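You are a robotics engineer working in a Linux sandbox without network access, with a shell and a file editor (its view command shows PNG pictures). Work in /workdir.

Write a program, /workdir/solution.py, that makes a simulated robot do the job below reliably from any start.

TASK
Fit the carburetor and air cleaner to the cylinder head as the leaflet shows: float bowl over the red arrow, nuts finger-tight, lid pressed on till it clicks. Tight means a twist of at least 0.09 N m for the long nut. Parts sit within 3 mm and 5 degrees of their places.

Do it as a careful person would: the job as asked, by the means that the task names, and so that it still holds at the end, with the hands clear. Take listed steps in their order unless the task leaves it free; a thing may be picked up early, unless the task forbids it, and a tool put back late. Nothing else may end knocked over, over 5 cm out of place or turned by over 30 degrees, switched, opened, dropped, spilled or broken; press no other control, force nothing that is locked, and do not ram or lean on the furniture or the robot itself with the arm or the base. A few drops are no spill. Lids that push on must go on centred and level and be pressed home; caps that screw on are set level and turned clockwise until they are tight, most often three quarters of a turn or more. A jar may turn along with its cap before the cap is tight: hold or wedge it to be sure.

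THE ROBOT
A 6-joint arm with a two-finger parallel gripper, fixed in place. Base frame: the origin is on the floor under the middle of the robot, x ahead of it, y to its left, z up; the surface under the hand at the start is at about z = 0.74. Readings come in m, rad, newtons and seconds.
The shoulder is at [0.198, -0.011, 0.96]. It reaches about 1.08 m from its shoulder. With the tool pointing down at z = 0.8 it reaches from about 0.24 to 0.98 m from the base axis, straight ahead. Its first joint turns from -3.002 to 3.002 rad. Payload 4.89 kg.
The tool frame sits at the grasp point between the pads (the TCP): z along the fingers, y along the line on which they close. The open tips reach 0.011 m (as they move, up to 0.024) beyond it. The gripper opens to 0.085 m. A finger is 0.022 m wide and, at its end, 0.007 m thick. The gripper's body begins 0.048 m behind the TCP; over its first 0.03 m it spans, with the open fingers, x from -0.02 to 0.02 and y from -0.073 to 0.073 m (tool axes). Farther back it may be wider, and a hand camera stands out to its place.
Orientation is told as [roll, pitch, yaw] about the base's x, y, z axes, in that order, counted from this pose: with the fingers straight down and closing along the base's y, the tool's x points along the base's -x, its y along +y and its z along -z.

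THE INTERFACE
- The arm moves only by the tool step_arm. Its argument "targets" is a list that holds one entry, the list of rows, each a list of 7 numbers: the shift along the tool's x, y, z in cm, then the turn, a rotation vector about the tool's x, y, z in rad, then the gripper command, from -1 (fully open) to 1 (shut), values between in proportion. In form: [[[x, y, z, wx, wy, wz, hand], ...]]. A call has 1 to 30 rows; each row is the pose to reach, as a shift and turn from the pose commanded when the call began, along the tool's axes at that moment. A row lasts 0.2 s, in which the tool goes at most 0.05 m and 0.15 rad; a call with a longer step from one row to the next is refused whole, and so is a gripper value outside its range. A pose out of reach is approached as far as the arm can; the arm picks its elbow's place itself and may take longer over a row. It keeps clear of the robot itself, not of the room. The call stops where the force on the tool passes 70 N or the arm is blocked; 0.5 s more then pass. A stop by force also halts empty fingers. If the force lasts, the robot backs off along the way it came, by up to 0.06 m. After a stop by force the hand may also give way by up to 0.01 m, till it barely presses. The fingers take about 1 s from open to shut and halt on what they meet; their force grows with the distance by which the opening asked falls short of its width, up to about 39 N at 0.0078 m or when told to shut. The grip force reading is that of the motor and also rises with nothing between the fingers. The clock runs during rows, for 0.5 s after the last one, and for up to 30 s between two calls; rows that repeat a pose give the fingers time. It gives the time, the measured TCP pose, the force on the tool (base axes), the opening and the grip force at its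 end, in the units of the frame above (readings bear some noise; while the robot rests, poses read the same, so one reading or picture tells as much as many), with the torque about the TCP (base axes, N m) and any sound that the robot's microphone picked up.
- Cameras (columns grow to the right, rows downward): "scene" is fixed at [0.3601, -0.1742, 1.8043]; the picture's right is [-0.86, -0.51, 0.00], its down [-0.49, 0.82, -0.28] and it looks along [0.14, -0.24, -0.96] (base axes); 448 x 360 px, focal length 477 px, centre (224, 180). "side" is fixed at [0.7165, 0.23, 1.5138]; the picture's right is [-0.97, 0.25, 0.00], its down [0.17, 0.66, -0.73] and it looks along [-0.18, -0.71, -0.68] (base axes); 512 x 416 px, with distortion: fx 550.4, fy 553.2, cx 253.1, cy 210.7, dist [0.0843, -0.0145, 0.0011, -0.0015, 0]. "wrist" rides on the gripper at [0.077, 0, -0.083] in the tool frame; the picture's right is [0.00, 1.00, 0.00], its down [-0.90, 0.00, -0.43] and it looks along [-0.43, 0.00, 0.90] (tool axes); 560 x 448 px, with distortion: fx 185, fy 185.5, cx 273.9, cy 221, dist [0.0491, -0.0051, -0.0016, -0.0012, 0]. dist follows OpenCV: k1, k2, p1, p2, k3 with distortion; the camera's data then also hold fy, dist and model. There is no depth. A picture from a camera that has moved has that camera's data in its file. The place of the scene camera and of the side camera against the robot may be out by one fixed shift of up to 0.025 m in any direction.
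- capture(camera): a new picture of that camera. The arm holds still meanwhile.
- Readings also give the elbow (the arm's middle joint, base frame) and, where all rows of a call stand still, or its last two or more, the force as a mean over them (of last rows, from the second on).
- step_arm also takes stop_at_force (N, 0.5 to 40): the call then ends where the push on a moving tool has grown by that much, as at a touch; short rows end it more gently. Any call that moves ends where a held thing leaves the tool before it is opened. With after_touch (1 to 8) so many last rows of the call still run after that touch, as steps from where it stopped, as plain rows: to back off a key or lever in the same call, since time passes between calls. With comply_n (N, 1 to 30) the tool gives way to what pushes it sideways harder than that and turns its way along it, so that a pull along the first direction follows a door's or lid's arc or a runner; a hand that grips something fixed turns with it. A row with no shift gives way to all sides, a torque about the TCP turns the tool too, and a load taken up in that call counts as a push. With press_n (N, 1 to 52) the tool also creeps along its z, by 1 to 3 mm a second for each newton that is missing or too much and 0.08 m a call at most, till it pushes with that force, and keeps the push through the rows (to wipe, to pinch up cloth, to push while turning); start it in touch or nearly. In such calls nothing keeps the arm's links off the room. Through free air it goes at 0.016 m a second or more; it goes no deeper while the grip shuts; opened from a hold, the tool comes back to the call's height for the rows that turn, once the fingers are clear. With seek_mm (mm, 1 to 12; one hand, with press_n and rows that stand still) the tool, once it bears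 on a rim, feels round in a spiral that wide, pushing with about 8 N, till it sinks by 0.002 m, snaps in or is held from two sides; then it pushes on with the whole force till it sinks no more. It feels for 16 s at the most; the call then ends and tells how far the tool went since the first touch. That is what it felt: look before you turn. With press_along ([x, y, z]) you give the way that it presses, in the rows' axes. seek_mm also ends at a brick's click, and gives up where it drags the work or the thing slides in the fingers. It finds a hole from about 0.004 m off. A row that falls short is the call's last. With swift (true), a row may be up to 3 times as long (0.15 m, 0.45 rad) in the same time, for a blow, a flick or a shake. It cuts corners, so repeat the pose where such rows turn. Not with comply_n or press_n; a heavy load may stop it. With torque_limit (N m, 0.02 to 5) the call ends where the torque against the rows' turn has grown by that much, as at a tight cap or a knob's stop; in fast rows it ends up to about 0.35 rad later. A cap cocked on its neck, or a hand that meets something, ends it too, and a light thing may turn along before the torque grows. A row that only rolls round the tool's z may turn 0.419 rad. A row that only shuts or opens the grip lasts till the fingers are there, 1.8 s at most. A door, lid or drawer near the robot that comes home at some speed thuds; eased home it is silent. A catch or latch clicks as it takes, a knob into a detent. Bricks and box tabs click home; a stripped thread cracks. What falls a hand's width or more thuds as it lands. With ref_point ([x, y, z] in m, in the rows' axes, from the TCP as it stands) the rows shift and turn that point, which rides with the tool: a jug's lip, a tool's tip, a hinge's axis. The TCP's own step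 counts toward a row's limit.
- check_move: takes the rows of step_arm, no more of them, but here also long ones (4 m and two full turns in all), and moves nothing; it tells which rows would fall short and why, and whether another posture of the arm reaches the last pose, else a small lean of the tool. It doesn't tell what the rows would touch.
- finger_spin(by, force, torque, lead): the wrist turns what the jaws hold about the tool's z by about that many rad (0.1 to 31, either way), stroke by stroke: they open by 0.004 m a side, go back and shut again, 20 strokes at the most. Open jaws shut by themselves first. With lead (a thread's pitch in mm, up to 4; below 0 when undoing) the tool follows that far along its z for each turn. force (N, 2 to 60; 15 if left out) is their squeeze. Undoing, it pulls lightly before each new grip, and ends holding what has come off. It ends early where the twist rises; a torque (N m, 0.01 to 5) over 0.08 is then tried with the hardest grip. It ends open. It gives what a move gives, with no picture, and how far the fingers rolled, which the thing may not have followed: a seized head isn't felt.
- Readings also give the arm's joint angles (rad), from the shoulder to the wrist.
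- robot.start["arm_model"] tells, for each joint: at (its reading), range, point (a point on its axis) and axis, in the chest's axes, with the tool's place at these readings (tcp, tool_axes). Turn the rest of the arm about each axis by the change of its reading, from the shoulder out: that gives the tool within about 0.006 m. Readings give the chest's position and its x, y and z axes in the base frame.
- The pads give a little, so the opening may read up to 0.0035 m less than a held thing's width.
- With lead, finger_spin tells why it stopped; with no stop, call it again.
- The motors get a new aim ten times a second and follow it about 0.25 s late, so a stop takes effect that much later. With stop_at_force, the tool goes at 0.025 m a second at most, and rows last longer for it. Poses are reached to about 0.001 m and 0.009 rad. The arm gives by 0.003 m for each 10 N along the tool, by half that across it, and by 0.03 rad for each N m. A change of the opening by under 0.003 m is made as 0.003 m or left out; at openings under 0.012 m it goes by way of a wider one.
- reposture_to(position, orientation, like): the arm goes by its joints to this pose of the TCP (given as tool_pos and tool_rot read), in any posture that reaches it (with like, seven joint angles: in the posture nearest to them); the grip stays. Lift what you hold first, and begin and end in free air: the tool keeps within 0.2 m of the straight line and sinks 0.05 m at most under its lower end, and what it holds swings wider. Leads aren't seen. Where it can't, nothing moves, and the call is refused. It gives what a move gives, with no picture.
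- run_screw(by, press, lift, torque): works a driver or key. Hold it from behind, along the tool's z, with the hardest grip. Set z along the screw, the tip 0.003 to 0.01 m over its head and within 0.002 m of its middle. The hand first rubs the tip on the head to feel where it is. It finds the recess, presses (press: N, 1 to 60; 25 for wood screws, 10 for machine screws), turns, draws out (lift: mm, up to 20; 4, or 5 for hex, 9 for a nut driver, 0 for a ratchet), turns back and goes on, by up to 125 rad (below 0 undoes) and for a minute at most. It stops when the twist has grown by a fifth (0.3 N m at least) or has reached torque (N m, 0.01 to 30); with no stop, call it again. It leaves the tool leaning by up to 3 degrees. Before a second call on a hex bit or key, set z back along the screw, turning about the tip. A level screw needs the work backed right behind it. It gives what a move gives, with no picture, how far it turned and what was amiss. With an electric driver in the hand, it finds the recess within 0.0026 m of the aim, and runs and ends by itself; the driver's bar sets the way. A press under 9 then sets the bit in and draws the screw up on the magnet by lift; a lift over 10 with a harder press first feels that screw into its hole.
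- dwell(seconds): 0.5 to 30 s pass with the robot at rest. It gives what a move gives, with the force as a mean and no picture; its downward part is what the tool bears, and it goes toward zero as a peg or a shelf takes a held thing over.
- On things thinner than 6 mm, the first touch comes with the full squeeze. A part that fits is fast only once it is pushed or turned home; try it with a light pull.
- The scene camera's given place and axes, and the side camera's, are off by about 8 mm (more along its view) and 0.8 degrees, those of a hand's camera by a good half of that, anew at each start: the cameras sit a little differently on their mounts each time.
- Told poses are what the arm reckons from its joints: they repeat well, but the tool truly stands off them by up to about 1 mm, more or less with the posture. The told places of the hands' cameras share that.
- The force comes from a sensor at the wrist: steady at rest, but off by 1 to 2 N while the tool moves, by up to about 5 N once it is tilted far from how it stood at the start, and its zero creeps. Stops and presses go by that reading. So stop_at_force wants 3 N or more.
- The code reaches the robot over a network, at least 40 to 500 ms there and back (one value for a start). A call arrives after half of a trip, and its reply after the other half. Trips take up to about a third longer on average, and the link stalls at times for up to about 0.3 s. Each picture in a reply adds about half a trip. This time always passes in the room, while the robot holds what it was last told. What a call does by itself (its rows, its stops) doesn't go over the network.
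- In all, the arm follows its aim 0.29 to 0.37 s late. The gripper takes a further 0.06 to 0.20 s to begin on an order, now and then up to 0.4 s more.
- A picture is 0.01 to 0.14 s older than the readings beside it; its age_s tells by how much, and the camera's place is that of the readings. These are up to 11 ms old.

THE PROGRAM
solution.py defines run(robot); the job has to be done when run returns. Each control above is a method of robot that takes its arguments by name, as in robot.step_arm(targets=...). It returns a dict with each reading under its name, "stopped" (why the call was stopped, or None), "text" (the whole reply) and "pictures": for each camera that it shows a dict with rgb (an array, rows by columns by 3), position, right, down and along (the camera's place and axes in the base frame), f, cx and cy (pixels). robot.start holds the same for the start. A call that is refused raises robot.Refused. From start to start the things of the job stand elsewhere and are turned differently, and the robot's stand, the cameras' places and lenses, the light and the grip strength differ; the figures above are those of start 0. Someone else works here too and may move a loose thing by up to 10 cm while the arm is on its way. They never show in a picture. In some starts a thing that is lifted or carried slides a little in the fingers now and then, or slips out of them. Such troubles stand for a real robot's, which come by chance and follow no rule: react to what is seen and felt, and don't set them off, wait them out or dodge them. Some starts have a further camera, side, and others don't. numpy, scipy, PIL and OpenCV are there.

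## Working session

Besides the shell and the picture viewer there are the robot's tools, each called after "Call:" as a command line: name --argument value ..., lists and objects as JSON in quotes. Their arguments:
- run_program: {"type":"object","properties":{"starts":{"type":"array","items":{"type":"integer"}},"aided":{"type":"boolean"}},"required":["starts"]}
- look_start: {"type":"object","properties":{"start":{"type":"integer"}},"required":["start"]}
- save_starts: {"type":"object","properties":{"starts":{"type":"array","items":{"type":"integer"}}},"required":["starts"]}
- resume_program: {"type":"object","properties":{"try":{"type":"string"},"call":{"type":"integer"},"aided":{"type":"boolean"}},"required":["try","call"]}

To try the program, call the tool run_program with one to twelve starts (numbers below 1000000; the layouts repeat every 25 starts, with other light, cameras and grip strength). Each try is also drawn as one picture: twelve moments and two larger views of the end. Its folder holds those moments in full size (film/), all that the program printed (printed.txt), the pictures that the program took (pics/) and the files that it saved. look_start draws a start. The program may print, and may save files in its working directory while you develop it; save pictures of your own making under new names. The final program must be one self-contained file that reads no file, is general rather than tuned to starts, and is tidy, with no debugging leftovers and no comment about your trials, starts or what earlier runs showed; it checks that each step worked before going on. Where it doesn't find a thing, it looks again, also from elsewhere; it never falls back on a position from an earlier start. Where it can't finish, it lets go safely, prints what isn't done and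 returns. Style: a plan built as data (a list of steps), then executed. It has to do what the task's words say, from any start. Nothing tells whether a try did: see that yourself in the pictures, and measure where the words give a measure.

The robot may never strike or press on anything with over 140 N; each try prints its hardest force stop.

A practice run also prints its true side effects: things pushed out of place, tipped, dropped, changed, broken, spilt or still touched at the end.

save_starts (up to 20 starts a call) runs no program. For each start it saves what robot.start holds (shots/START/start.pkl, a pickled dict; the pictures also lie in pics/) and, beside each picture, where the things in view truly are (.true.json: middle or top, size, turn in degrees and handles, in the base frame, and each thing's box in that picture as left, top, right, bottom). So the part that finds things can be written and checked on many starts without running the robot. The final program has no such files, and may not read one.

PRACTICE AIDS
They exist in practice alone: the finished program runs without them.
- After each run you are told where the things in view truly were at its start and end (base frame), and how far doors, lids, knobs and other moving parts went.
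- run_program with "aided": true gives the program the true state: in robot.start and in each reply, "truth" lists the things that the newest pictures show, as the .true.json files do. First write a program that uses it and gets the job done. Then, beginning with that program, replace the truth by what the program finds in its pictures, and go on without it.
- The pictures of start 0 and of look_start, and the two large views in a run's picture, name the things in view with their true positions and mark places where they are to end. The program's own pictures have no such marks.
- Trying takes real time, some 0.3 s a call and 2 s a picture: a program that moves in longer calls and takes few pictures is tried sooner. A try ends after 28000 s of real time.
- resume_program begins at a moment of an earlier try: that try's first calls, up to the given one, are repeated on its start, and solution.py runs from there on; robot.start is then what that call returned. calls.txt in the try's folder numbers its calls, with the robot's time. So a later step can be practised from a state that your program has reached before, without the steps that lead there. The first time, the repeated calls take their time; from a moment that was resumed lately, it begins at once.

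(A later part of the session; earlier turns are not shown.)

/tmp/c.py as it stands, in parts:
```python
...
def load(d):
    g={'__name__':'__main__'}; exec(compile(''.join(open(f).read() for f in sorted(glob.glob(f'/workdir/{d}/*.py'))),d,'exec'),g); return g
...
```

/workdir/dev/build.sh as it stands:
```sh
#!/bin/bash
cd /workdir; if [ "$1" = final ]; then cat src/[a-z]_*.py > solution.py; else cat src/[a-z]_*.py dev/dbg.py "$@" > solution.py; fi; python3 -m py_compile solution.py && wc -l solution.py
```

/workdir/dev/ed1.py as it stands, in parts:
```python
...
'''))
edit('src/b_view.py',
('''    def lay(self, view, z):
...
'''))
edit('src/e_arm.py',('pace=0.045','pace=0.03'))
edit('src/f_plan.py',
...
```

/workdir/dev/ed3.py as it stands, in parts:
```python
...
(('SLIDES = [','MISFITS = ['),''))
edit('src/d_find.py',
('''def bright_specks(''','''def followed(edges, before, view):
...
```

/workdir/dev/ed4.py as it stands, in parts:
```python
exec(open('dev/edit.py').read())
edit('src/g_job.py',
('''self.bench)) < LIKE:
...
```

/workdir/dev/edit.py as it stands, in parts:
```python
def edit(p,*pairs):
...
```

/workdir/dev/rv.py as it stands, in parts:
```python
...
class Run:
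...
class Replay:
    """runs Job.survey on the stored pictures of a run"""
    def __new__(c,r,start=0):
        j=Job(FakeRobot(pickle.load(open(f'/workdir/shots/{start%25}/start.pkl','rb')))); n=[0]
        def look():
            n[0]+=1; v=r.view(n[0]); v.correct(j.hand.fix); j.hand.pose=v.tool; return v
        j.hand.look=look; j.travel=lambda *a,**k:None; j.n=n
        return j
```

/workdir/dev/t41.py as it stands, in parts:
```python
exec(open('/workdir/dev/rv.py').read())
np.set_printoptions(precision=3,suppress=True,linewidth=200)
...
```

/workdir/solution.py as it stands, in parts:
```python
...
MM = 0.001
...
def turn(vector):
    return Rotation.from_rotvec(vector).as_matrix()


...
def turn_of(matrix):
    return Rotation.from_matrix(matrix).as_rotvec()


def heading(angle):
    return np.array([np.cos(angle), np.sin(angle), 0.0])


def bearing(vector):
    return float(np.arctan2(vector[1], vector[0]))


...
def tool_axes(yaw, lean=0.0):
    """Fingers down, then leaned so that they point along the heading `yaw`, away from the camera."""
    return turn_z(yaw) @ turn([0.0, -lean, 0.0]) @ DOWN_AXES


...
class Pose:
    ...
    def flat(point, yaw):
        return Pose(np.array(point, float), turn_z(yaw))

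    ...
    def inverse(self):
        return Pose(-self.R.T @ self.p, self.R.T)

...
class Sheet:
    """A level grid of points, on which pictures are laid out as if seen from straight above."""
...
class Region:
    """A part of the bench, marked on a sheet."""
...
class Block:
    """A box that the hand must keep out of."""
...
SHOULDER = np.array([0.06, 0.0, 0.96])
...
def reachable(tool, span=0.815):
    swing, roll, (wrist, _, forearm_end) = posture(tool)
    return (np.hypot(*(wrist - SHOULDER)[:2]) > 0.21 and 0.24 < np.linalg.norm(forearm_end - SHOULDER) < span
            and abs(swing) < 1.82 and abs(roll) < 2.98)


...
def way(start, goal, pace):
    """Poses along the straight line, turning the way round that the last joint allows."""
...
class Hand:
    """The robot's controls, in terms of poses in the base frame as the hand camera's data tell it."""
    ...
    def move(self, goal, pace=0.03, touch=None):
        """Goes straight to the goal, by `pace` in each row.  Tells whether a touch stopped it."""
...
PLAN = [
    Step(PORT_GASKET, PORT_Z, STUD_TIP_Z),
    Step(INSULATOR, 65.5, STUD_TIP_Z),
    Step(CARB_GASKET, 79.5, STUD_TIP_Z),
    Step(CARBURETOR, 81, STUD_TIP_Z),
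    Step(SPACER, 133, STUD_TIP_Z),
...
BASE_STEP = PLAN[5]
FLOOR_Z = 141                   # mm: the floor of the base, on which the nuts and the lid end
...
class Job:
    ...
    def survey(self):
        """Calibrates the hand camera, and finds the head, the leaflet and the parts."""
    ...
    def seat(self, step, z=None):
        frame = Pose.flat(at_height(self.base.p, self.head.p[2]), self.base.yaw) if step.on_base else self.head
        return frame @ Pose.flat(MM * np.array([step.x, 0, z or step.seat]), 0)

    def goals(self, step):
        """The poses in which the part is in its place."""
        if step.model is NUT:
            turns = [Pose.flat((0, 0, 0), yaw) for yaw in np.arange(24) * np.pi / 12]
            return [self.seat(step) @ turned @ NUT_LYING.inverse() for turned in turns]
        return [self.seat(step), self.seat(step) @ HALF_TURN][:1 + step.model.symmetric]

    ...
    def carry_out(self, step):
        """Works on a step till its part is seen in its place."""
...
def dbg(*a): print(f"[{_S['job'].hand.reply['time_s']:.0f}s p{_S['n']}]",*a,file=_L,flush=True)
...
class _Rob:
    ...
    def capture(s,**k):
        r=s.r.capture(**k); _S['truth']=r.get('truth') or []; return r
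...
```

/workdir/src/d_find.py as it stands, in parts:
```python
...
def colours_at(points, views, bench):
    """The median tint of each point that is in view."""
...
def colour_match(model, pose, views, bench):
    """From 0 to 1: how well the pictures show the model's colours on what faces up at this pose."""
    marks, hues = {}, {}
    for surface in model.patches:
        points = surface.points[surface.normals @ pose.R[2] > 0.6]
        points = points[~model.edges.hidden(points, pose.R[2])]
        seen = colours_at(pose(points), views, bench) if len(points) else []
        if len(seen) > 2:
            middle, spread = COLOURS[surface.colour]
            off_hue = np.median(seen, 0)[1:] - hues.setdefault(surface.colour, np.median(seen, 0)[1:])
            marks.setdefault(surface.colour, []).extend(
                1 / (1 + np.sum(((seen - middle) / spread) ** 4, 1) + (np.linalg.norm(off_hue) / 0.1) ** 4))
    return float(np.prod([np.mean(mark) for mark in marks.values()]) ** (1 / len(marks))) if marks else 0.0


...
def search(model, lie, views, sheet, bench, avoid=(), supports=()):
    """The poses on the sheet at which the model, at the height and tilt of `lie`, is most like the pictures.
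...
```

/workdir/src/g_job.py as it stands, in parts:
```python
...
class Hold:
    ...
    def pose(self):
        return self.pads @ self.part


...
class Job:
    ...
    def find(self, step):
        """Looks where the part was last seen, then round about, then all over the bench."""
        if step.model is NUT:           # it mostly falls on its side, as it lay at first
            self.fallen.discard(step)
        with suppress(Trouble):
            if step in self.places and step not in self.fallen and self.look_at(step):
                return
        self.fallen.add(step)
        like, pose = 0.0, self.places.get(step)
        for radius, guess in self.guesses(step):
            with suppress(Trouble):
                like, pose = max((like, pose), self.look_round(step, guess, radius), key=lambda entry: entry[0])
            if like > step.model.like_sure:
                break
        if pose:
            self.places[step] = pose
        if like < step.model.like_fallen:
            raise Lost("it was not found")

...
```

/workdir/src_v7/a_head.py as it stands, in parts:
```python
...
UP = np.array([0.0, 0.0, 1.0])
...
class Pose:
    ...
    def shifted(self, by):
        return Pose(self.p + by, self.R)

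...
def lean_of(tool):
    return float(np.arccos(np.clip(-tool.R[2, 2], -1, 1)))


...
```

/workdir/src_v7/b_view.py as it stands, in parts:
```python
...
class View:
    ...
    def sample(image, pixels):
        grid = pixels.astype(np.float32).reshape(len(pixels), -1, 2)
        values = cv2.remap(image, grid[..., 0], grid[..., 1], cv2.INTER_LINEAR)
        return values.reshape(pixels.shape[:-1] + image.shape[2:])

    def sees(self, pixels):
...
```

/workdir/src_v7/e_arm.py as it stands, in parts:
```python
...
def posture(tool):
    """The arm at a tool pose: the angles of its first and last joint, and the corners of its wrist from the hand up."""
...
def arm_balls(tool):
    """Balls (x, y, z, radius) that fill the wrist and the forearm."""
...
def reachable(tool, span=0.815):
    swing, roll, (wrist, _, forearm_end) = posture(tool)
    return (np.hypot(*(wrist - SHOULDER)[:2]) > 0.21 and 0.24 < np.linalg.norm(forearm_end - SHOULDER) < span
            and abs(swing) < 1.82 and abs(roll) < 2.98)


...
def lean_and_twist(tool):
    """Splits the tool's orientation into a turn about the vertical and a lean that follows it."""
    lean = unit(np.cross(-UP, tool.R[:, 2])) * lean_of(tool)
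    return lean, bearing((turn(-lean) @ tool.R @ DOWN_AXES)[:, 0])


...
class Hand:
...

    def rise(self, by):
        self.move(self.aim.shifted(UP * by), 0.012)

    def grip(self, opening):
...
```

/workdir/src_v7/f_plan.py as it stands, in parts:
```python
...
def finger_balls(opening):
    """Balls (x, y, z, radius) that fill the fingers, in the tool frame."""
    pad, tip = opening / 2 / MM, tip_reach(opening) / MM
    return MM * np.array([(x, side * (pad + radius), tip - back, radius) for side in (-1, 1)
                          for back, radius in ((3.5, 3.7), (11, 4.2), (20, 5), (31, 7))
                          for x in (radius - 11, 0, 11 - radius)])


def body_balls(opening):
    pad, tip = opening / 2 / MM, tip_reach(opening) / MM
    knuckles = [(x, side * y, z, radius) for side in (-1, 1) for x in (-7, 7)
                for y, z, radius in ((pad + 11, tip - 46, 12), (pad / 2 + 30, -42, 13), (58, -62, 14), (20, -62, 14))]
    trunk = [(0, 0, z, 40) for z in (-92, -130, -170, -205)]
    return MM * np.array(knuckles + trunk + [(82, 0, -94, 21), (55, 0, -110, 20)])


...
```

View /workdir/runs/058_start401/film.png

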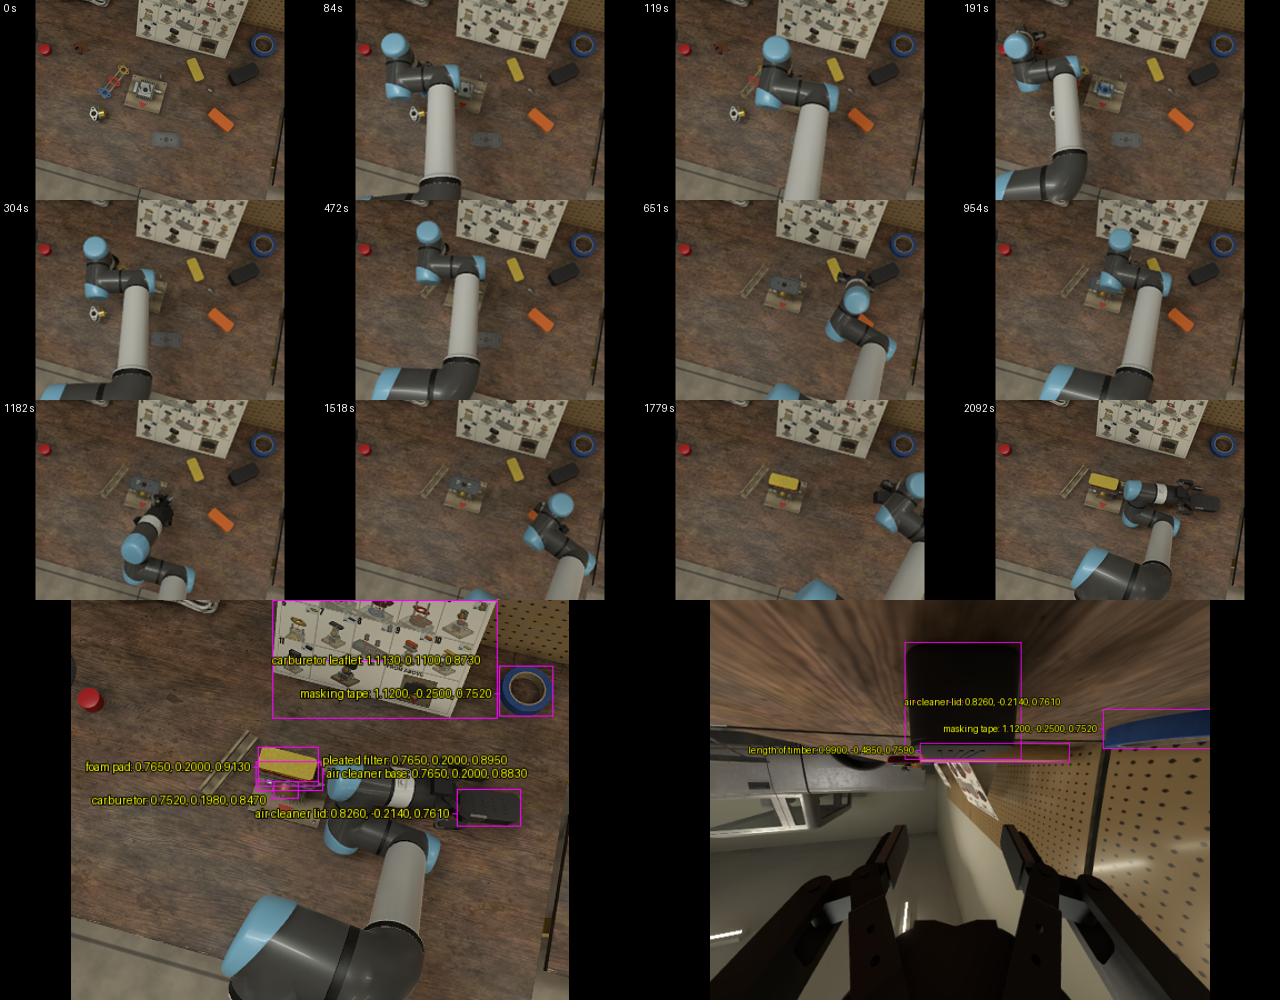

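```bash
cd /workdir && cat > dev/x_self.py <<'E'

def run(robot):
    import pickle
    hand=Hand(robot); rng=np.random.default_rng(1); out=[]
    home=Pose(np.array([.62,0.1,1.05]),tool_axes(0.0))
    hand.move(home)
    while len(out)<900:
        p=np.array([rng.uniform(.35,.95),rng.uniform(-.3,.5),rng.uniform(.8,1.0)])
        lean=rng.uniform(.6,1.45); a=rng.uniform(0,2*np.pi)
        if len(out)%2: a=rng.normal(np.pi,.5); lean=rng.uniform(.9,1.45)
        t=Pose(p,turn(heading(a+bearing(p-SHOULDER))*lean)@tool_axes(rng.uniform(-np.pi,np.pi)))
        if not reachable(t): continue
        W=way(hand.aim,t,.2)
        if not all(reachable(w) for w in W): continue
        W=W[3::4]+[t]
        rows=[[*map(float,100*s.p),*map(float,turn_of(s.R)),-1.0] for s in (hand.aim.inverse()@w for w in W)]
        try: txt=robot.check_move(targets=[rows])['text']
        except robot.Refused as e: txt='REFUSED '+str(e)
        out.append(([(w.p,w.R) for w in W],txt))
    pickle.dump(out,open('self.pkl','wb'))
    print(len(out))
E
cat src/[a-z]_*.py dev/x_self.py > solution.py
```

```text
(no output)
```

Call:
run_program --starts '[401]' --aided true

```text
start 401: the program ran to its end; ended at 262 s after 901 calls; force stops 0; side effects: none; picture: runs/059_start401/film.png
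truly, at the start (base frame, m): port gasket middle [0.72, 0.373, 0.755], turned -112.0 degrees; insulator block middle [0.895, 0.551, 0.747], turned -127.0 degrees; carburetor gasket middle [0.781, 0.349, 0.755], turned -112.0 degrees; carburetor middle [0.624, 0.369, 0.766], turned 27.0 degrees; spacer plate middle [0.841, 0.325, 0.756], turned -112.0 degrees; air cleaner base middle [0.595, 0.065, 0.746], turned 101.0 degrees; pleated filter middle [0.732, -0.135, 0.754], turned 63.0 degrees; foam pad middle [0.929, 0.019, 0.744], turned -144.0 degrees; long nut middle [0.856, 0.159, 0.747], turned 16.0 degrees; long nut middle [0.852, -0.066, 0.747], turned 75.0 degrees; air cleaner lid middle [0.955, -0.19, 0.761], turned -51.0 degrees
truly, at the end (base frame, m): port gasket middle [0.72, 0.373, 0.755], turned -112.0 degrees; insulator block middle [0.895, 0.551, 0.747], turned -127.0 degrees; carburetor gasket middle [0.781, 0.349, 0.755], turned -112.0 degrees; carburetor middle [0.624, 0.369, 0.766], turned 27.0 degrees; spacer plate middle [0.841, 0.325, 0.756], turned -112.0 degrees; air cleaner base middle [0.595, 0.065, 0.746], turned 101.0 degrees; pleated filter middle [0.732, -0.135, 0.754], turned 63.0 degrees; foam pad middle [0.929, 0.019, 0.744], turned -144.0 degrees; long nut middle [0.856, 0.159, 0.747], turned 16.0 degrees; long nut middle [0.852, -0.066, 0.747], turned 75.0 degrees; air cleaner lid middle [0.955, -0.19, 0.761], turned -51.0 degrees; gasket stand middle [0.78, 0.349, 0.747], turned -112.0 degrees
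900
```

```bash
cd /workdir && dev/build.sh && cat > dev/t42.py <<'E'
exec(open('/workdir/dev/rv.py').read())
import re,collections
np.set_printoptions(precision=2,suppress=True,linewidth=200)
D=pickle.load(open('/workdir/runs/059_start401/self.pkl','rb'))
print(collections.Counter(re.sub(r'-?[0-9.]+','N',t)[:110] for _,t in D).most_common(12))
rows=[]
for W,t in D:
    T=Pose(*W[-1]); sw,roll,(w,c,f)=posture(T)
    q5=np.arccos(-T.R[:,2]@heading(sw+np.pi/2))
    q5=np.pi-q5
    m=re.search(r'row (\d+): (.*?);',t)
    bad=bool(m)
    A=arm_balls(T); B=np.vstack([body_balls(.085),finger_balls(.085)])
    d=(np.linalg.norm(T(B[:,:3])[:,None]-A[None,:,:3],axis=2)-B[:,3:]-A[None,:,3])[:,3:]
    i,k=np.unravel_index(d.argmin(),d.shape)
    rows.append((bad,m and int(m[1])==len(W),m and m[2][:30],q5,roll,lean_of(T),d.min(),i,k+3,np.linalg.norm(f-SHOULDER)))
pickle.dump(rows,open('v/self.pkl','wb'))
img=np.full((700,1300,3),255,np.uint8)
for r in rows:
    col=(0,160,0) if not r[0] else ((0,0,255) if 'meet' in r[2] else (255,0,0))
    cv2.circle(img,(int(320+r[4]*100),int(680-r[3]*210)),3 if r[1] or not r[0] else 2,col,-1 if r[1] or not r[0] else 1)
    cv2.circle(img,(int(900+r[6]*4000),int(680-r[3]*210)),3 if r[1] or not r[0] else 2,col,-1 if r[1] or not r[0] else 1)
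for q in np.arange(0,3.2,.5): cv2.putText(img,f'{q}',(0,int(680-q*210)),0,.4,(0,0,0))
for q in np.arange(-.06,.1,.02): cv2.putText(img,f'{q:.2f}',(int(900+q*4000),695),0,.4,(0,0,0))
cv2.imwrite('v/a.png',img)
E
python3 dev/t42.py
```

```text
2059 solution.py
[('every row is in reach', 745), ("would fall short: row N, N (row N: the arm would meet the robot's body; short by N m and N rad; no clear postu", 40), ("would fall short: row N (row N: the arm would meet the robot's body; short by N m and N rad; no clear posture ", 34), ('would fall short: row N, N (row N: joint N at its end (N is at the shoulder); short by N m and N rad; another ', 24), ('would fall short: row N (row N: joint N at its end (N is at the shoulder); short by N m and N rad; another pos', 15), ("would fall short: row N, N, N (row N: the arm would meet the robot's body; short by N m and N rad; no clear po", 13), ("would fall short: row N, N (row N: the arm would meet the robot's body; short by N m and N rad; another postur", 12), ("would fall short: row N, N, N (row N: the arm would meet the robot's body; short by N m and N rad; another pos", 4), ("would fall short: row N, N, N, N (row N: the arm would meet the robot's body; short by N m and N rad; no clear", 3), ("would fall short: row N (row N: the arm would meet the robot's body; short by N m and N rad; another posture o", 2), ('would fall short: row N, N, N, N (row N: joint N at its end (N is at the shoulder); short by N m and N rad; an', 2), ('would fall short: row N, N, N (row N: joint N at its end (N is at the shoulder); short by N m and N rad; no cl', 2)]
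```

View /workdir/v/a.png

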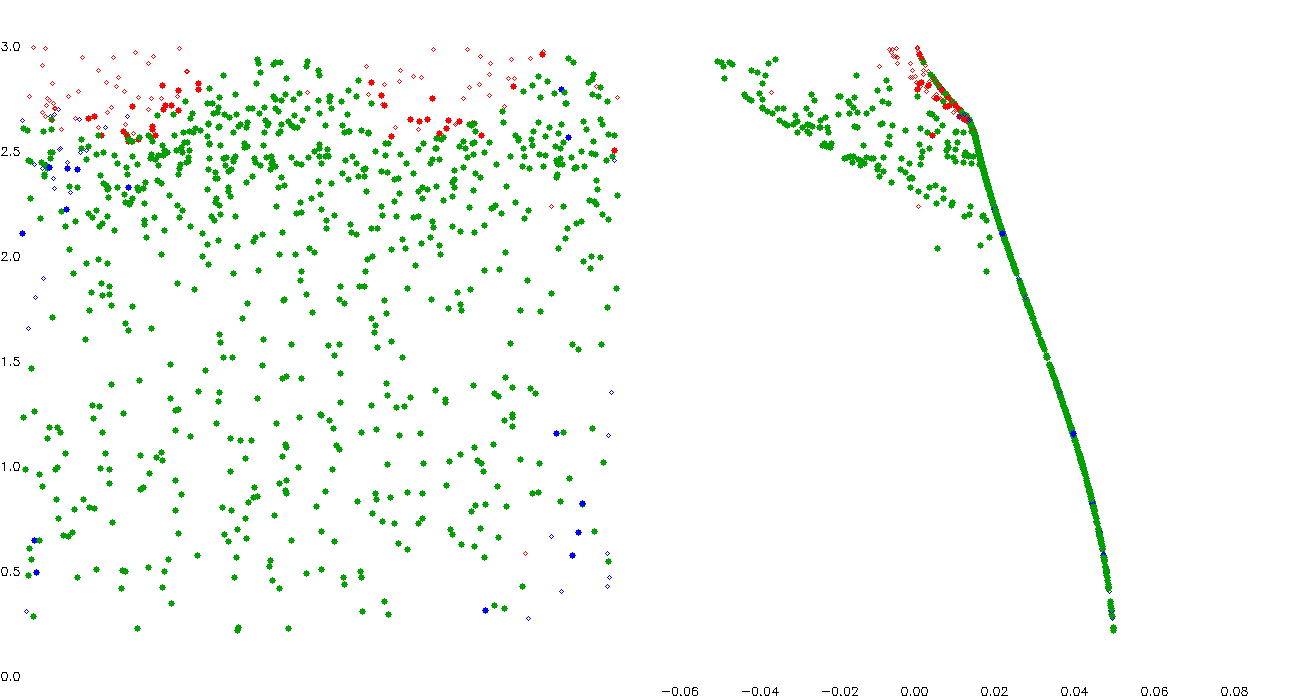

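```bash
cd /workdir && python3 - <<'E'
exec(open('/workdir/dev/edit.py').read())
edit('src/b_view.py',
('''        grid = pixels.astype(np.float32).reshape(len(pixels), -1, 2)
        values = cv2.remap(image, grid[..., 0], grid[..., 1], cv2.INTER_LINEAR)
        return values.reshape(pixels.shape[:-1] + image.shape[2:])
''','''        shape = pixels.shape[:-1] + image.shape[2:]
        if not pixels.size:
            return np.zeros(shape)
        grid = pixels.astype(np.float32).reshape(len(pixels), -1, 2)
        return cv2.remap(image, grid[..., 0], grid[..., 1], cv2.INTER_LINEAR).reshape(shape)
'''))
edit('src/d_find.py',('colours_at(pose(points), views, bench) if len(points) else []','colours_at(pose(points), views, bench)'))
edit('src/e_arm.py',
('''    return (np.hypot(*(wrist - SHOULDER)[:2]) > 0.21 and 0.24 < np.linalg.norm(forearm_end - SHOULDER) < span
            and abs(swing) < 1.82 and abs(roll) < 2.98)
''','''    toward_forearm = tool.R[:, 2] @ heading(swing - np.pi / 2)
    return (np.hypot(*(wrist - SHOULDER)[:2]) > 0.21 and 0.24 < np.linalg.norm(forearm_end - SHOULDER) < span
            and abs(swing) < 1.82 and abs(roll) < 2.98 and toward_forearm < 0.78)
'''),
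('''    def rise(self, by):
        self.move(self.aim.shifted(UP * by), 0.012)
''','''    def rise(self, by, straighten=0.0):
        """Goes up, and on the way takes this share of the lean out of the hand."""
        self.move(Pose(self.aim.p + UP * by, turn(-straighten * lean_and_twist(self.aim)[0]) @ self.aim.R), 0.012)
'''))
edit('src/g_job.py',
('''        with suppress(Trouble):
            hand.rise(0.03)
''','''        for straighten in (0.0, 0.4):
            with suppress(Trouble):
                hand.rise(0.03, straighten)
                break
'''))
E
dev/build.sh; cat > dev/t43.py <<'E'
exec(open('/workdir/dev/rv.py').read())
import re,collections
D=pickle.load(open('/workdir/runs/059_start401/self.pkl','rb'))
c=collections.Counter()
for W,t in D:
    ok=all(reachable(Pose(*w)) for w in W); m=re.search(r'row (\d+): (.*?);',t)
    c[ok,m and m[2][:34]]+=1
    if ok and m:
        k=int(m[1])-1; prev=Pose(*W[k-1]) if k else None
        print(m[1],len(W),m[2][:30],np.round([posture(Pose(*w))[1] for w in W],2),np.round(Pose(*W[k]).R[:,2]@heading(posture(Pose(*W[k]))[0]-np.pi/2),2),re.search('short by.*?rad',t)[0])
print(c)
E
python3 dev/t43.py; dev/log.sh 058_start322 058_start406 058_start408 | cut -c1-170 | grep -v "^  \|File\|~~"
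```

```text
2065 solution.py
8 10 joint 6 at its end (1 is at th [-0.42 -0.78 -1.12 -1.45 -1.77 -2.07 -2.35 -2.62 -2.86 -2.86] 0.74 short by 0.003 m and 0.489 rad
8 9 the arm would meet the robot's [0.32 0.68 1.02 1.34 1.61 1.83 2.   2.17 2.32] 0.69 short by 0.013 m and 1.414 rad
9 9 joint 6 at its end (1 is at th [0.2  0.47 0.74 1.   1.25 1.48 1.63 1.67 1.65] -0.95 short by 0.002 m and 0.524 rad
8 9 joint 6 at its end (1 is at th [-0.39 -0.71 -1.02 -1.32 -1.61 -1.89 -2.16 -2.43 -2.49] 0.68 short by 0.006 m and 0.611 rad
8 9 joint 6 at its end (1 is at th [0.23 0.52 0.8  1.09 1.37 1.63 1.88 2.06 2.08] -0.95 short by 0.005 m and 0.524 rad
8 9 joint 6 at its end (1 is at th [-0.4  -0.72 -1.04 -1.34 -1.63 -1.89 -2.13 -2.36 -2.52] 0.76 short by 0.006 m and 0.593 rad
8 8 joint 6 at its end (1 is at th [-0.45 -0.84 -1.23 -1.62 -1.99 -2.35 -2.69 -2.85] -0.79 short by 0.002 m and 0.244 rad
8 9 joint 6 at its end (1 is at th [0.23 0.52 0.82 1.13 1.42 1.71 1.99 2.25 2.32] -0.76 short by 0.007 m and 0.663 rad
8 9 joint 6 at its end (1 is at th [0.29 0.65 1.01 1.36 1.72 2.07 2.41 2.74 2.89] -0.85 short by 0.002 m and 0.279 rad
8 9 joint 6 at its end (1 is at th [-0.39 -0.72 -1.04 -1.37 -1.69 -2.   -2.3  -2.59 -2.66] 0.72 short by 0.004 m and 0.489 rad
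8 9 joint 6 at its end (1 is at th [-0.46 -0.86 -1.25 -1.64 -2.01 -2.36 -2.67 -2.89 -2.94] -0.93 short by 0.002 m and 0.14 rad
8 8 joint 6 at its end (1 is at th [-0.42 -0.77 -1.11 -1.44 -1.75 -2.04 -2.31 -2.43] 0.76 short by 0.003 m and 0.576 rad
8 9 joint 6 at its end (1 is at th [0.29 0.64 1.   1.37 1.74 2.1  2.46 2.79 2.87] -0.89 short by 0.002 m and 0.227 rad
8 11 joint 6 at its end (1 is at th [0.23 0.53 0.82 1.11 1.39 1.66 1.9  2.11 2.28 2.39 2.42] -0.86 short by 0.005 m and 0.628 rad
8 9 the arm would meet the robot's [0.28 0.61 0.93 1.22 1.49 1.71 1.88 2.02 2.05] -0.82 short by 0.007 m and 1.658 rad
9 9 joint 6 at its end (1 is at th [-0.49 -0.91 -1.31 -1.68 -2.03 -2.34 -2.59 -2.77 -2.83] -0.87 short by 0.003 m and 0.227 rad
8 9 joint 6 at its end (1 is at th [-0.41 -0.75 -1.08 -1.41 -1.73 -2.03 -2.32 -2.59 -2.78] 0.74 short by 0.004 m and 0.471 rad
8 8 joint 6 at its end (1 is at th [-0.39 -0.72 -1.05 -1.37 -1.7  -2.01 -2.31 -2.53] 0.76 short by 0.003 m and 0.489 rad
8 8 joint 6 at its end (1 is at th [-0.35 -0.62 -0.88 -1.13 -1.36 -1.58 -1.8  -1.91] 0.7 short by 0.007 m and 0.977 rad
8 9 joint 6 at its end (1 is at th [-0.39 -0.73 -1.07 -1.41 -1.75 -2.09 -2.42 -2.73 -2.73] 0.77 short by 0.004 m and 0.332 rad
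8 9 joint 6 at its end (1 is at th [-0.38 -0.7  -1.01 -1.33 -1.66 -2.   -2.35 -2.72 -2.92] 0.13 short by 0.007 m and 0.559 rad
9 9 joint 6 at its end (1 is at th [0.32 0.69 1.05 1.39 1.71 2.02 2.29 2.53 2.59] -0.76 short by 0.001 m and 0.506 rad
8 8 joint 6 at its end (1 is at th [-0.42 -0.76 -1.11 -1.44 -1.78 -2.12 -2.46 -2.71] 0.76 short by 0.003 m and 0.367 rad
8 8 joint 6 at its end (1 is at th [0.27 0.61 0.96 1.3  1.64 1.97 2.29 2.52] -0.83 short by 0.002 m and 0.436 rad
8 9 joint 6 at its end (1 is at th [0.32 0.69 1.07 1.44 1.8  2.15 2.49 2.8  2.88] -0.81 short by 0.001 m and 0.279 rad
7 8 joint 6 at its end (1 is at th [0.32 0.71 1.09 1.48 1.88 2.28 2.7  2.91] -0.17 short by 0.006 m and 0.489 rad
9 9 joint 6 at its end (1 is at th [0.32 0.68 1.04 1.38 1.7  2.01 2.29 2.56 2.62] -0.67 short by 0.002 m and 0.559 rad
8 9 joint 6 at its end (1 is at th [-0.43 -0.79 -1.14 -1.47 -1.79 -2.1  -2.38 -2.65 -2.65] 0.69 short by 0.004 m and 0.489 rad
8 9 joint 6 at its end (1 is at th [0.33 0.71 1.08 1.45 1.81 2.17 2.53 2.89 2.89] -0.39 short by 0.003 m and 0.349 rad
8 8 joint 6 at its end (1 is at th [-0.43 -0.78 -1.13 -1.45 -1.76 -2.05 -2.33 -2.53] 0.62 short by 0.004 m and 0.593 rad
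8 9 joint 6 at its end (1 is at th [-0.39 -0.71 -1.03 -1.35 -1.68 -2.   -2.34 -2.68 -2.76] 0.34 short by 0.003 m and 0.593 rad
8 8 joint 6 at its end (1 is at th [0.29 0.63 0.96 1.29 1.61 1.94 2.28 2.37] -0.39 short by 0.003 m and 0.75 rad
8 9 joint 6 at its end (1 is at th [-0.37 -0.68 -0.99 -1.31 -1.63 -1.96 -2.3  -2.66 -2.85] 0.26 short by 0.006 m and 0.593 rad
8 8 joint 6 at its end (1 is at th [-0.47 -0.88 -1.27 -1.67 -2.05 -2.43 -2.8  -2.98] 0.53 short by 0.001 m and 0.244 rad
Counter({(True, None): 498, (False, None): 247, (False, "the arm would meet the robot's bod"): 107, (True, 'joint 6 at its end (1 is at the sh'): 32, (False, 'joint 6 at its end (1 is at the sh'): 12, (True, "the arm would meet the robot's bod"): 2, (False, 'joint 3 at its end (1 is at the sh'): 2})
== 058_start322
[79s p12] SURVEY [ -2.659  -3.968 -10.869  11.098   1.496  -0.442] 0.7397 (611.3 -327.7 739.0) rv(0.001 0.003 -2.356) 0.79 13 missing []
[167s p22] spot insulator block 2  (677.3 -14.9 738.8) [-0 -0 58] 0.48 w13.1 /8.5 2s TRUE (667 -9 747) y58 t0
[368s p44]    hold (0.2 0.8) -0.027 share 0.65 0.65 n=566 TRUE (3.9 -10.9 27.4) tilt 2
[633s p70]     reply: stopped in row 3: touch as was asked; the co   (-21.6 0.7 149.0) [1.2, 1.1, 1.7] 0.0139
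[633s p70]     creep TOUCH (-21.6 0.7 149.0) -0.3 0.0 -0.2 1.8 -0.4
[636s p70]     reply: stopped in row 2: touch as was asked; the co   (-21.3 0.8 148.6) [1.3, 1.0, 2.4] 0.0139
[636s p70]     creep TOUCH (-21.3 0.8 148.6) 0.3
[966s p82]     creep TOUCH (21.3 0.3 148.2) 0.1 0.0 -0.1 0.2 0.1 2.7
[1269s p100]    hold (0.1 0.9) 0.000 share 0.91 0.91 n=143 TRUE (-0.0 1.4 5.0) tilt 0
[1285s p101]    hold (0.1 0.9) 0.003 share 0.86 0.86 n=143 TRUE (0.0 -0.9 4.9) tilt 0
[1295s p101]     creep TOUCH (-0.1 -0.1 169.4) 2.5
[1295s p102]    hold (0.0 1.0) 0.007 share 0.89 0.89 n=143 TRUE (0.2 -0.5 4.5) tilt 0
[1398s p113]     reply: stopped in row 5: touch as was asked; the co   (611.2 -327.9 948.3) [0.5, 1.3, 0.4] 0.0304
[1401s p113]     reply:  snap  (611.8 -327.9 947.1) [0.7, 4.3, 19.9] 0.0271
[1402s p113]     reply: stopped in row 4: the held thing left the to   (611.0 -327.7 970.1) [0.5, 1.2, -1.6] 0.0297
== 058_start406
[81s p12] SURVEY [-2.019 -2.915 -1.401  1.306 -8.356 10.707] 0.7398 (714.2 348.9 739.3) rv(-0.001 -0.000 -1.570) 0.79 13 missing []
[131s p18]     creep TOUCH (0.4 0.3 134.9) 0.0 2.3
[222s p28]     creep TOUCH (0.5 -0.2 133.7) 0.3 0.4 4.0
[274s p33]     reply: stopped in row 2: touch as was asked; the co   (774.6 469.5 768.9) [-0.6, -0.7, 0.4] 0.0672
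[274s p33]     creep TOUCH (0.1 -0.1 1.7) 0.1 0.1 0.4
[338s p41]   choose (False, 2.71, 0.0588, 'lean', 0.79)
[367s p44]   free place (593.1 495.0 739.8) rv(0.000 0.000 2.942)
[710s p77]     reply: stopped in row 2: touch as was asked; the co   (-21.6 0.2 147.5) [0.6, -0.6, -5.3] 0.0136
[710s p77]     creep TOUCH (-21.6 0.2 147.5) 0.1 0.2 0.2 0.2 0.2 0.8
[940s p84]   choose (True, 1.16, 0.0138, 'lean', 0.39)
[962s p85]     reply: stopped in row 7: touch as was asked; the co   (824.9 359.6 793.8) [0.4, 0.5, -3.5] 0.0276
[964s p85] !! TROUBLE take it is no longer where it was seen
[964s p85]   recover long nut  (823.8 359.4 812.6)
[995s p88] CRASH Traceback (most recent call last):
ValueError: cannot reshape array of size 0 into shape (0,newaxis,2)

== 058_start408
[80s p12] SURVEY [-1.439 -1.818  2.84   2.499  6.851 -0.682] 0.7400 (615.3 348.5 739.3) rv(0.000 -0.001 -1.571) 0.77 13 missing []
[128s p18]     reply: stopped in row 2: touch as was asked; the co   (0.1 0.4 134.4) [0.5, 0.0, 0.6] 0.0611
[128s p18]     creep TOUCH (0.1 0.4 134.4) 0.0 2.2 -0.2
[229s p28]     reply: stopped in row 3: touch as was asked; the co   (0.3 0.2 133.6) [0.4, 0.1, 1.0] 0.0589
[229s p28]     creep TOUCH (0.3 0.2 133.6) -0.3 -0.5 2.0 0.3
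[311s p37]     creep TOUCH (0.0 0.1 135.0) -0.1 2.8
[318s p38]     reply: stopped in row 2: touch as was asked; the co   (0.2 0.1 134.9) [0.0, 0.2, 0.8] 0.0611
[318s p38]     creep TOUCH (0.2 0.1 134.9) -0.8 0.1
[324s p39]     reply: stopped in row 2: touch as was asked; the co   (0.2 0.1 135.0) [-0.1, 0.3, 0.6] 0.0611
[324s p39]     creep TOUCH (0.2 0.1 135.0) 0.5 0.9
[331s p40]     creep TOUCH (-0.2 0.3 134.9) 0.2 2.7
[339s p41]     reply: stopped in row 3: touch as was asked; the co   (0.2 0.4 134.8) [0.4, 0.0, 0.4] 0.0611
[339s p41]     creep TOUCH (0.2 0.4 134.8) 0.4 1.1 -0.4
[481s p56]     reply: stopped in row 5: the held thing left the to   (702.1 459.4 773.3) [-0.4, 0.1, 1.6] 0.0617
[485s p56] !! TROUBLE take the fingers missed it
[485s p56]   recover spacer plate  (702.3 459.6 773.1)
[520s p62]    hold (-0.6 0.6) 0.004 share 0.88 0.88 n=204 TRUE (0.9 0.3 2.2) tilt 0
[644s p75]   choose (False, 2.03, 0.0138, 'lean', 0.0)
[674s p78]   free place (637.1 220.7 740.6) rv(0.000 0.000 2.677)
[772s p86]     reply: stopped in row 2: touch as was asked; the co   (-21.9 -0.5 147.8) [0.3, -0.4, 2.9] 0.0136
[772s p86]     creep TOUCH (-21.9 -0.5 147.8) -0.1 -0.1 -0.1 0.4 0.0 0.3
[1070s p98]     creep TOUCH (21.0 -0.0 148.0) -0.4 -0.4 -0.1 -0.6 -0.2 2.5
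[1072s p98]     creep TOUCH (21.0 -0.1 148.0) -2.3
[1355s p116]    hold (-0.0 1.1) -0.003 share 0.89 0.89 n=121 TRUE (0.6 0.2 4.7) tilt 0
[1368s p117]    hold (0.0 1.2) -0.004 share 0.84 0.84 n=121 TRUE (-2.1 0.4 4.5) tilt 0
[1376s p118]    hold (-0.0 1.2) -0.004 share 0.84 0.84 n=121 TRUE (-1.9 0.6 4.2) tilt 0
[1440s p126]     creep TOUCH (1.1 0.2 146.6) 0.2 0.3 0.2 0.2 2.4
[1454s p127]     creep TOUCH (1.1 0.3 146.6) 0.8 0.6 0.4 1.4 3.3
[1497s p131]     reply: stopped in row 4: touch as was asked; the co   (615.2 348.1 948.2) [0.2, -0.6, 2.1] 0.0301
[1503s p131]     reply:  snap  (616.0 348.2 946.1) [-3.5, -1.7, 33.2] 0.0291
[1504s p131]     reply: stopped in row 5: the held thing left the to   (615.3 348.0 969.4) [-0.4, -0.3, 0.0] 0.0295
```

```bash
cd /workdir && ls dev; cat dev/rv.py; grep -n "11[0-9][0-9]\.[0-9] s" runs/057_start322/calls.txt | tail -12; grep -n "p9[0-9]\]\|p10[0-3]\]" runs/057_start322/dbg.txt | tail -22 | cut -c1-170
```

```text
base.py
build.sh
cal.pkl
cam.py
dbg.py
dims.py
e1.py
e10.py
e11.py
e12.py
e13.py
e14.py
e15.py
e16.py
e17.py
e18.py
e19.py
e2.py
e20.py
e21.py
e3.py
e4.py
e5.py
e6.py
e7.py
e8.py
e9.py
ed1.py
ed2.py
ed3.py
ed4.py
edit.py
heads.pkl
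heads.py
lib.py
log.sh
mk.sh
mont.py
plan.py
rv.py
show.py
sv.py
t1.py
t10.py
t11.py
t12.py
t13.py
t14.py
t15.py
t16.py
t17.py
t18.py
t19.py
t2.py
t20.py
t21.py
t22.py
t23.py
t24.py
t25.py
t26.py
t27.py
t28.py
t29.py
t3.py
t30.py
t31.py
t32.py
t33.py
t34.py
t35.py
t36.py
t37.py
t38.py
t39.py
t4.py
t40.py
t41.py
t42.py
t43.py
t5.py
t6.py
t7.py
t8.py
t9.py
tab.py
tab2.py
v1.py
x.py
x_self.py
# helpers to look at a debug run
exec(open('/workdir/dev/lib.py').read())
class Run:
    def __init__(s,d):
        if not os.path.isdir(str(d)): d=glob.glob(f'/workdir/runs/{int(d):03d}_*')[0]
        s.d=d; s.D=pickle.load(open(d+'/dbg.pkl','rb')); s.files=sorted(glob.glob(d+'/pics/*_wrist.png'),key=lambda f:int(os.path.basename(f).split('_')[0]))
        s.files=s.files[len(s.files)-len(s.D['pics']):]
        s.fix,s.z,s.bench=s.D['fix'],s.D['z'],s.D['bench']; s.head=s.D['head'] and Pose(*s.D['head'])
    def view(s,n):
        p,R,o=s.D['pics'][n-1][:3]; pic=loadpic(s.files[n-1])
        if s.d.split('/')[-1]<'019':
            p0,R0=s.D['pics'][28][:2]; t=View(pic).told@(Pose(p0,R0).inverse()@View(loadpic(s.files[28])).told).inverse(); p,R=t.p,t.R
        return View(pic,s.fix,Pose(p,R),o)
def crop(v,centre,half=60,scale=4,things=()):
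    c=v.project(np.array(centre)); x0,y0=int(c[0])-half,int(c[1])-half
    im=cv2.warpAffine(v.rgb,np.float32([[scale,0,-x0*scale+(scale-1)/2],[0,scale,-y0*scale+(scale-1)/2]]),(int(2*half*scale),)*2,flags=cv2.INTER_CUBIC)
    for m,pose,col in things:
        pts=m.edges.seen_from(pose.inverse()(v.camera.p))[0]
        for u in v.project(pose(pts)):
            cv2.circle(im,(int((u[0]-x0+.5)*scale),int((u[1]-y0+.5)*scale)),1,col,-1)
    return im
def P(p,rv): return Pose(np.array(p)*MM,turn(rv))
class FakeRobot:
    def __init__(s,start): s.start=start
class Replay:
    """runs Job.survey on the stored pictures of a run"""
    def __new__(c,r,start=0):
        j=Job(FakeRobot(pickle.load(open(f'/workdir/shots/{start%25}/start.pkl','rb')))); n=[0]
        def look():
            n[0]+=1; v=r.view(n[0]); v.correct(j.hand.fix); j.hand.pose=v.tool; return v
        j.hand.look=look; j.travel=lambda *a,**k:None; j.n=n
        return j
461:461 1175.0 s step_arm
462:462 1175.2 s capture
463:463 1177.4 s step_arm
464:464 1179.6 s step_arm
465:465 1181.8 s step_arm
466:466 1184.0 s step_arm
467:467 1186.7 s step_arm
468:468 1188.7 s step_arm
469:469 1193.6 s step_arm
470:470 1195.6 s step_arm
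471:471 1195.8 s capture
472:472 1198.0 s step_arm
125:[933s p91]     creep free (0.2 -0.3 0.2) 0.6 -0.1 -0.4 -0.3
126:[996s p91]     reply:   18.326 (627.0 -312.5 916.2) [0.9, 1.0, -0.1] 0.0191
127:[1056s p91]     reply:   15.708 (626.9 -312.4 915.3) [0.7, 0.7, -0.3] 0.0191
128:[1100s p91]     reply: the twist at the wrist rose to the torque as  4.433 (627.4 -312.4 914.8) [1.0, 0.9, -0.5] 0.0195
129:[1102s p91]    grip 0.024 -> 0.0238 0.0 [0.7, 0.8, -0.7]
130:[1114s p93]   SEATED long nut (-21.3 0.4 140.5) rv(0.019 -0.015 -0.188) 0.75 TRUE (627 -314 890) y66 t0
131:[1147s p96] spot long nut 3  (459.8 -475.6 739.1) [-0 -0 153] 0.56 w12.1 /10.6 4s TRUE (460 -477 747) y-27 t93
132:[1147s p96]   choose (True, 0.77, 0.0138, 'lean', 0.39)
133:[1161s p97]    there (459.8 -476.1 739.0) rv(0.000 -0.000 2.675) 0.60 
134:[1168s p97]     creep free (-0.1 -0.0 0.1) -0.1 -0.3 -0.2
135:[1168s p98]    there (459.5 -475.9 739.1) rv(0.000 -0.000 2.673) 0.68 
136:[1172s p98]    grip 0.0058 -> 0.0139 19.4 [0.3, 0.9, 0.0]
137:[1175s p100]    hold (0.0 -0.0) 0.000 share 0.80 0.80 n=90 TRUE (-1.1 1.2 7.2) tilt 93
138:[1177s p100]     reply: stopped in row 7: the held thing left the to thud  (215.0 -11.0 160.3) [0.7, 0.5, -0.5] 0.0053
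139:[1177s p100] !! TROUBLE move it slipped in the fingers
140:[1177s p100]   recover long nut held (467.0 -480.4 920.0)
141:[1180s p100]    grip 0.0058 -> 0.0053 0.1 [0.9, 0.5, -0.7]
142:[1182s p100]    grip 0.0058 -> 0.0053 0.1 [1.0, 0.9, -0.6]
143:[1184s p100]    grip 0.0058 -> 0.0053 0.1 [0.8, 0.6, -0.4]
144:[1187s p100]    grip 0.0248 -> 0.0251 0.0 [0.8, 0.7, -0.5]
145:[1187s p100]   let go (215.0 -11.0 160.4) rv(-1.610 -0.258 0.247) base (-0.2 -0.1 136.7)
146:[1217s p103] spot long nut 3  (548.1 -528.2 740.6) [0 0 149] 0.32 w11.1 /9.2 4s TRUE (550 -530 747) y-119 t91
```

```bash
cd /workdir && cat > dev/mkresume.py <<'E'
"""mkresume.py RUN done 'x y z' : solution.py that goes on from a resumed call, with the survey of RUN"""
import sys,base64,zlib
exec(open('/workdir/dev/rv.py').read())
d='/workdir/runs/'+sys.argv[1]; done=int(sys.argv[2]); guess=np.array(sys.argv[3].split(),float)*MM
r=Run(d); j=Replay(r,int(d.split('start')[1])); j.survey()
for s in PLAN[:done]: j.places[s]=j.goals(s)[0].shifted(UP*MM*((FLOOR_Z-s.seat) if s.finish else 0))
j.places[PLAN[done]]=Pose.flat(guess,0)
pp=lambda p:(p.p.tolist(),p.R.tolist()); bl=lambda B:[(pp(b.pose),b.half.tolist()) for b in B]
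S=dict(fix=j.hand.fix.tolist(),z=float(j.z),bench=j.bench.tolist(),head=pp(j.head),fixed=bl(j.fixed),leaflet=bl(j.leaflet),middle=j.middle.tolist(),
       places={PLAN.index(s):pp(p) for s,p in j.places.items()},stands={PLAN.index(s):pp(p) for s,p in j.stands.items()},
       area=np.round(j.area.gaps,3).tolist(),foreign=np.round(j.foreign.gaps,3).tolist(),done=done,mount=pp(j.hand.mount))
blob=base64.b64encode(zlib.compress(pickle.dumps(S))).decode()
open('/workdir/v/res.py','w').write(f'''
import base64,zlib
_B={blob!r}
def run(robot):
    S=pickle.loads(zlib.decompress(base64.b64decode(_B)))
    P=lambda t:Pose(np.array(t[0]),np.array(t[1]))
    st=dict(robot.capture(camera="wrist")); st["pictures"]=dict(st["pictures"]); st.update({{k:v for k,v in robot.dwell(seconds=.5).items() if k!="pictures"}})
    st["pictures"]["scene"]=dict(along=[0,0,-1.],position=np.array([0,0,2.]))
    class R:
        start=st
        def __getattr__(s,k): return getattr(robot,k)
    j=Job(R()); j.hand.mount=P(S["mount"]); j.hand.asked=j.hand.opening
    j.hand.fix,j.z,j.bench,j.head,j.middle=np.array(S["fix"]),S["z"],np.array(S["bench"]),P(S["head"]),np.array(S["middle"])
    j.fixed,j.leaflet=[[Block(P(p),np.array(h)) for p,h in S[k]] for k in ("fixed","leaflet")]
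    j.places,j.stands=[{{PLAN[k]:P(p) for k,p in S[n].items()}} for n in ("places","stands")]
    for k in ("area","foreign"):
        f=Region.__new__(Region); f.sheet=Sheet(j.middle,.6,.9,.004,bearing(j.middle)); f.gaps=np.array(S[k]); setattr(j,k,f)
    j.done=PLAN[:S["done"]]; j.base=j.seat(BASE_STEP) if S["done"]>6 else None
    j.fallen.add(PLAN[S["done"]]); j.hand.look()
    import traceback
    try:
        for step in PLAN[S["done"]:S["done"]+{sys.argv[4] if len(sys.argv)>4 else 1}]:
            j.carry_out(step); j.done.append(step); print(step.model.name,"fitted")
    except Exception as e: dbg("END",traceback.format_exc()); print(repr(e))
''')
E
export OMP_NUM_THREADS=1 OPENBLAS_NUM_THREADS=1; python3 dev/mkresume.py 057_start322 7 '467 -480 740' && dev/build.sh v/res.py
```

```text
2089 solution.py
```

Call:
resume_program --try "runs/057_start322" --call 468 --aided true

```text
start 322: the program ran to its end; ended at 2391 s after 309 calls; force stops 0; side effects: none; picture: runs/060_start322/film.png
truly, at the start (base frame, m): port gasket middle [0.591, -0.175, 0.755], turned -98.0 degrees; insulator block middle [0.667, -0.009, 0.747], turned 58.0 degrees; carburetor gasket middle [0.656, -0.185, 0.755], turned -98.0 degrees; carburetor middle [0.863, -0.161, 0.766], turned 49.0 degrees; spacer plate middle [0.72, -0.194, 0.756], turned -98.0 degrees; air cleaner base middle [0.176, -0.555, 0.746], turned 9.0 degrees; pleated filter middle [0.36, -0.746, 0.754], turned -127.0 degrees; foam pad middle [0.499, -0.394, 0.744], turned 137.0 degrees; long nut middle [0.412, -0.434, 0.747], turned -107.0 degrees; long nut middle [0.46, -0.477, 0.747], turned -27.0 degrees; air cleaner lid middle [0.551, -0.589, 0.761], turned -132.0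 degrees
truly, at the end (base frame, m): port gasket middle [0.612, -0.329, 0.805], turned -135.0 degrees; insulator block middle [0.621, -0.337, 0.812], turned -135.0 degrees; carburetor gasket middle [0.612, -0.329, 0.82], turned -135.0 degrees; carburetor middle [0.601, -0.323, 0.847], turned -135.0 degrees; spacer plate middle [0.612, -0.329, 0.875], turned -135.0 degrees; air cleaner base middle [0.611, -0.329, 0.883], turned -135.0 degrees; pleated filter middle [0.36, -0.746, 0.754], turned -127.0 degrees; foam pad middle [0.499, -0.394, 0.744], turned 137.0 degrees; long nut middle [0.627, -0.314, 0.89], turned 66.0 degrees; long nut middle [0.596, -0.344, 0.89], turned 120.0 degrees; air cleaner lid middle [0.551, -0.589, 0.761], turned -132.0 degrees; gasket stand middle [0.655, -0.185, 0.747], turned -98.0 degrees; carburetor leaflet middle [0.828, -0.578, 0.873], turned -131.0 degrees
long nut fitted
```

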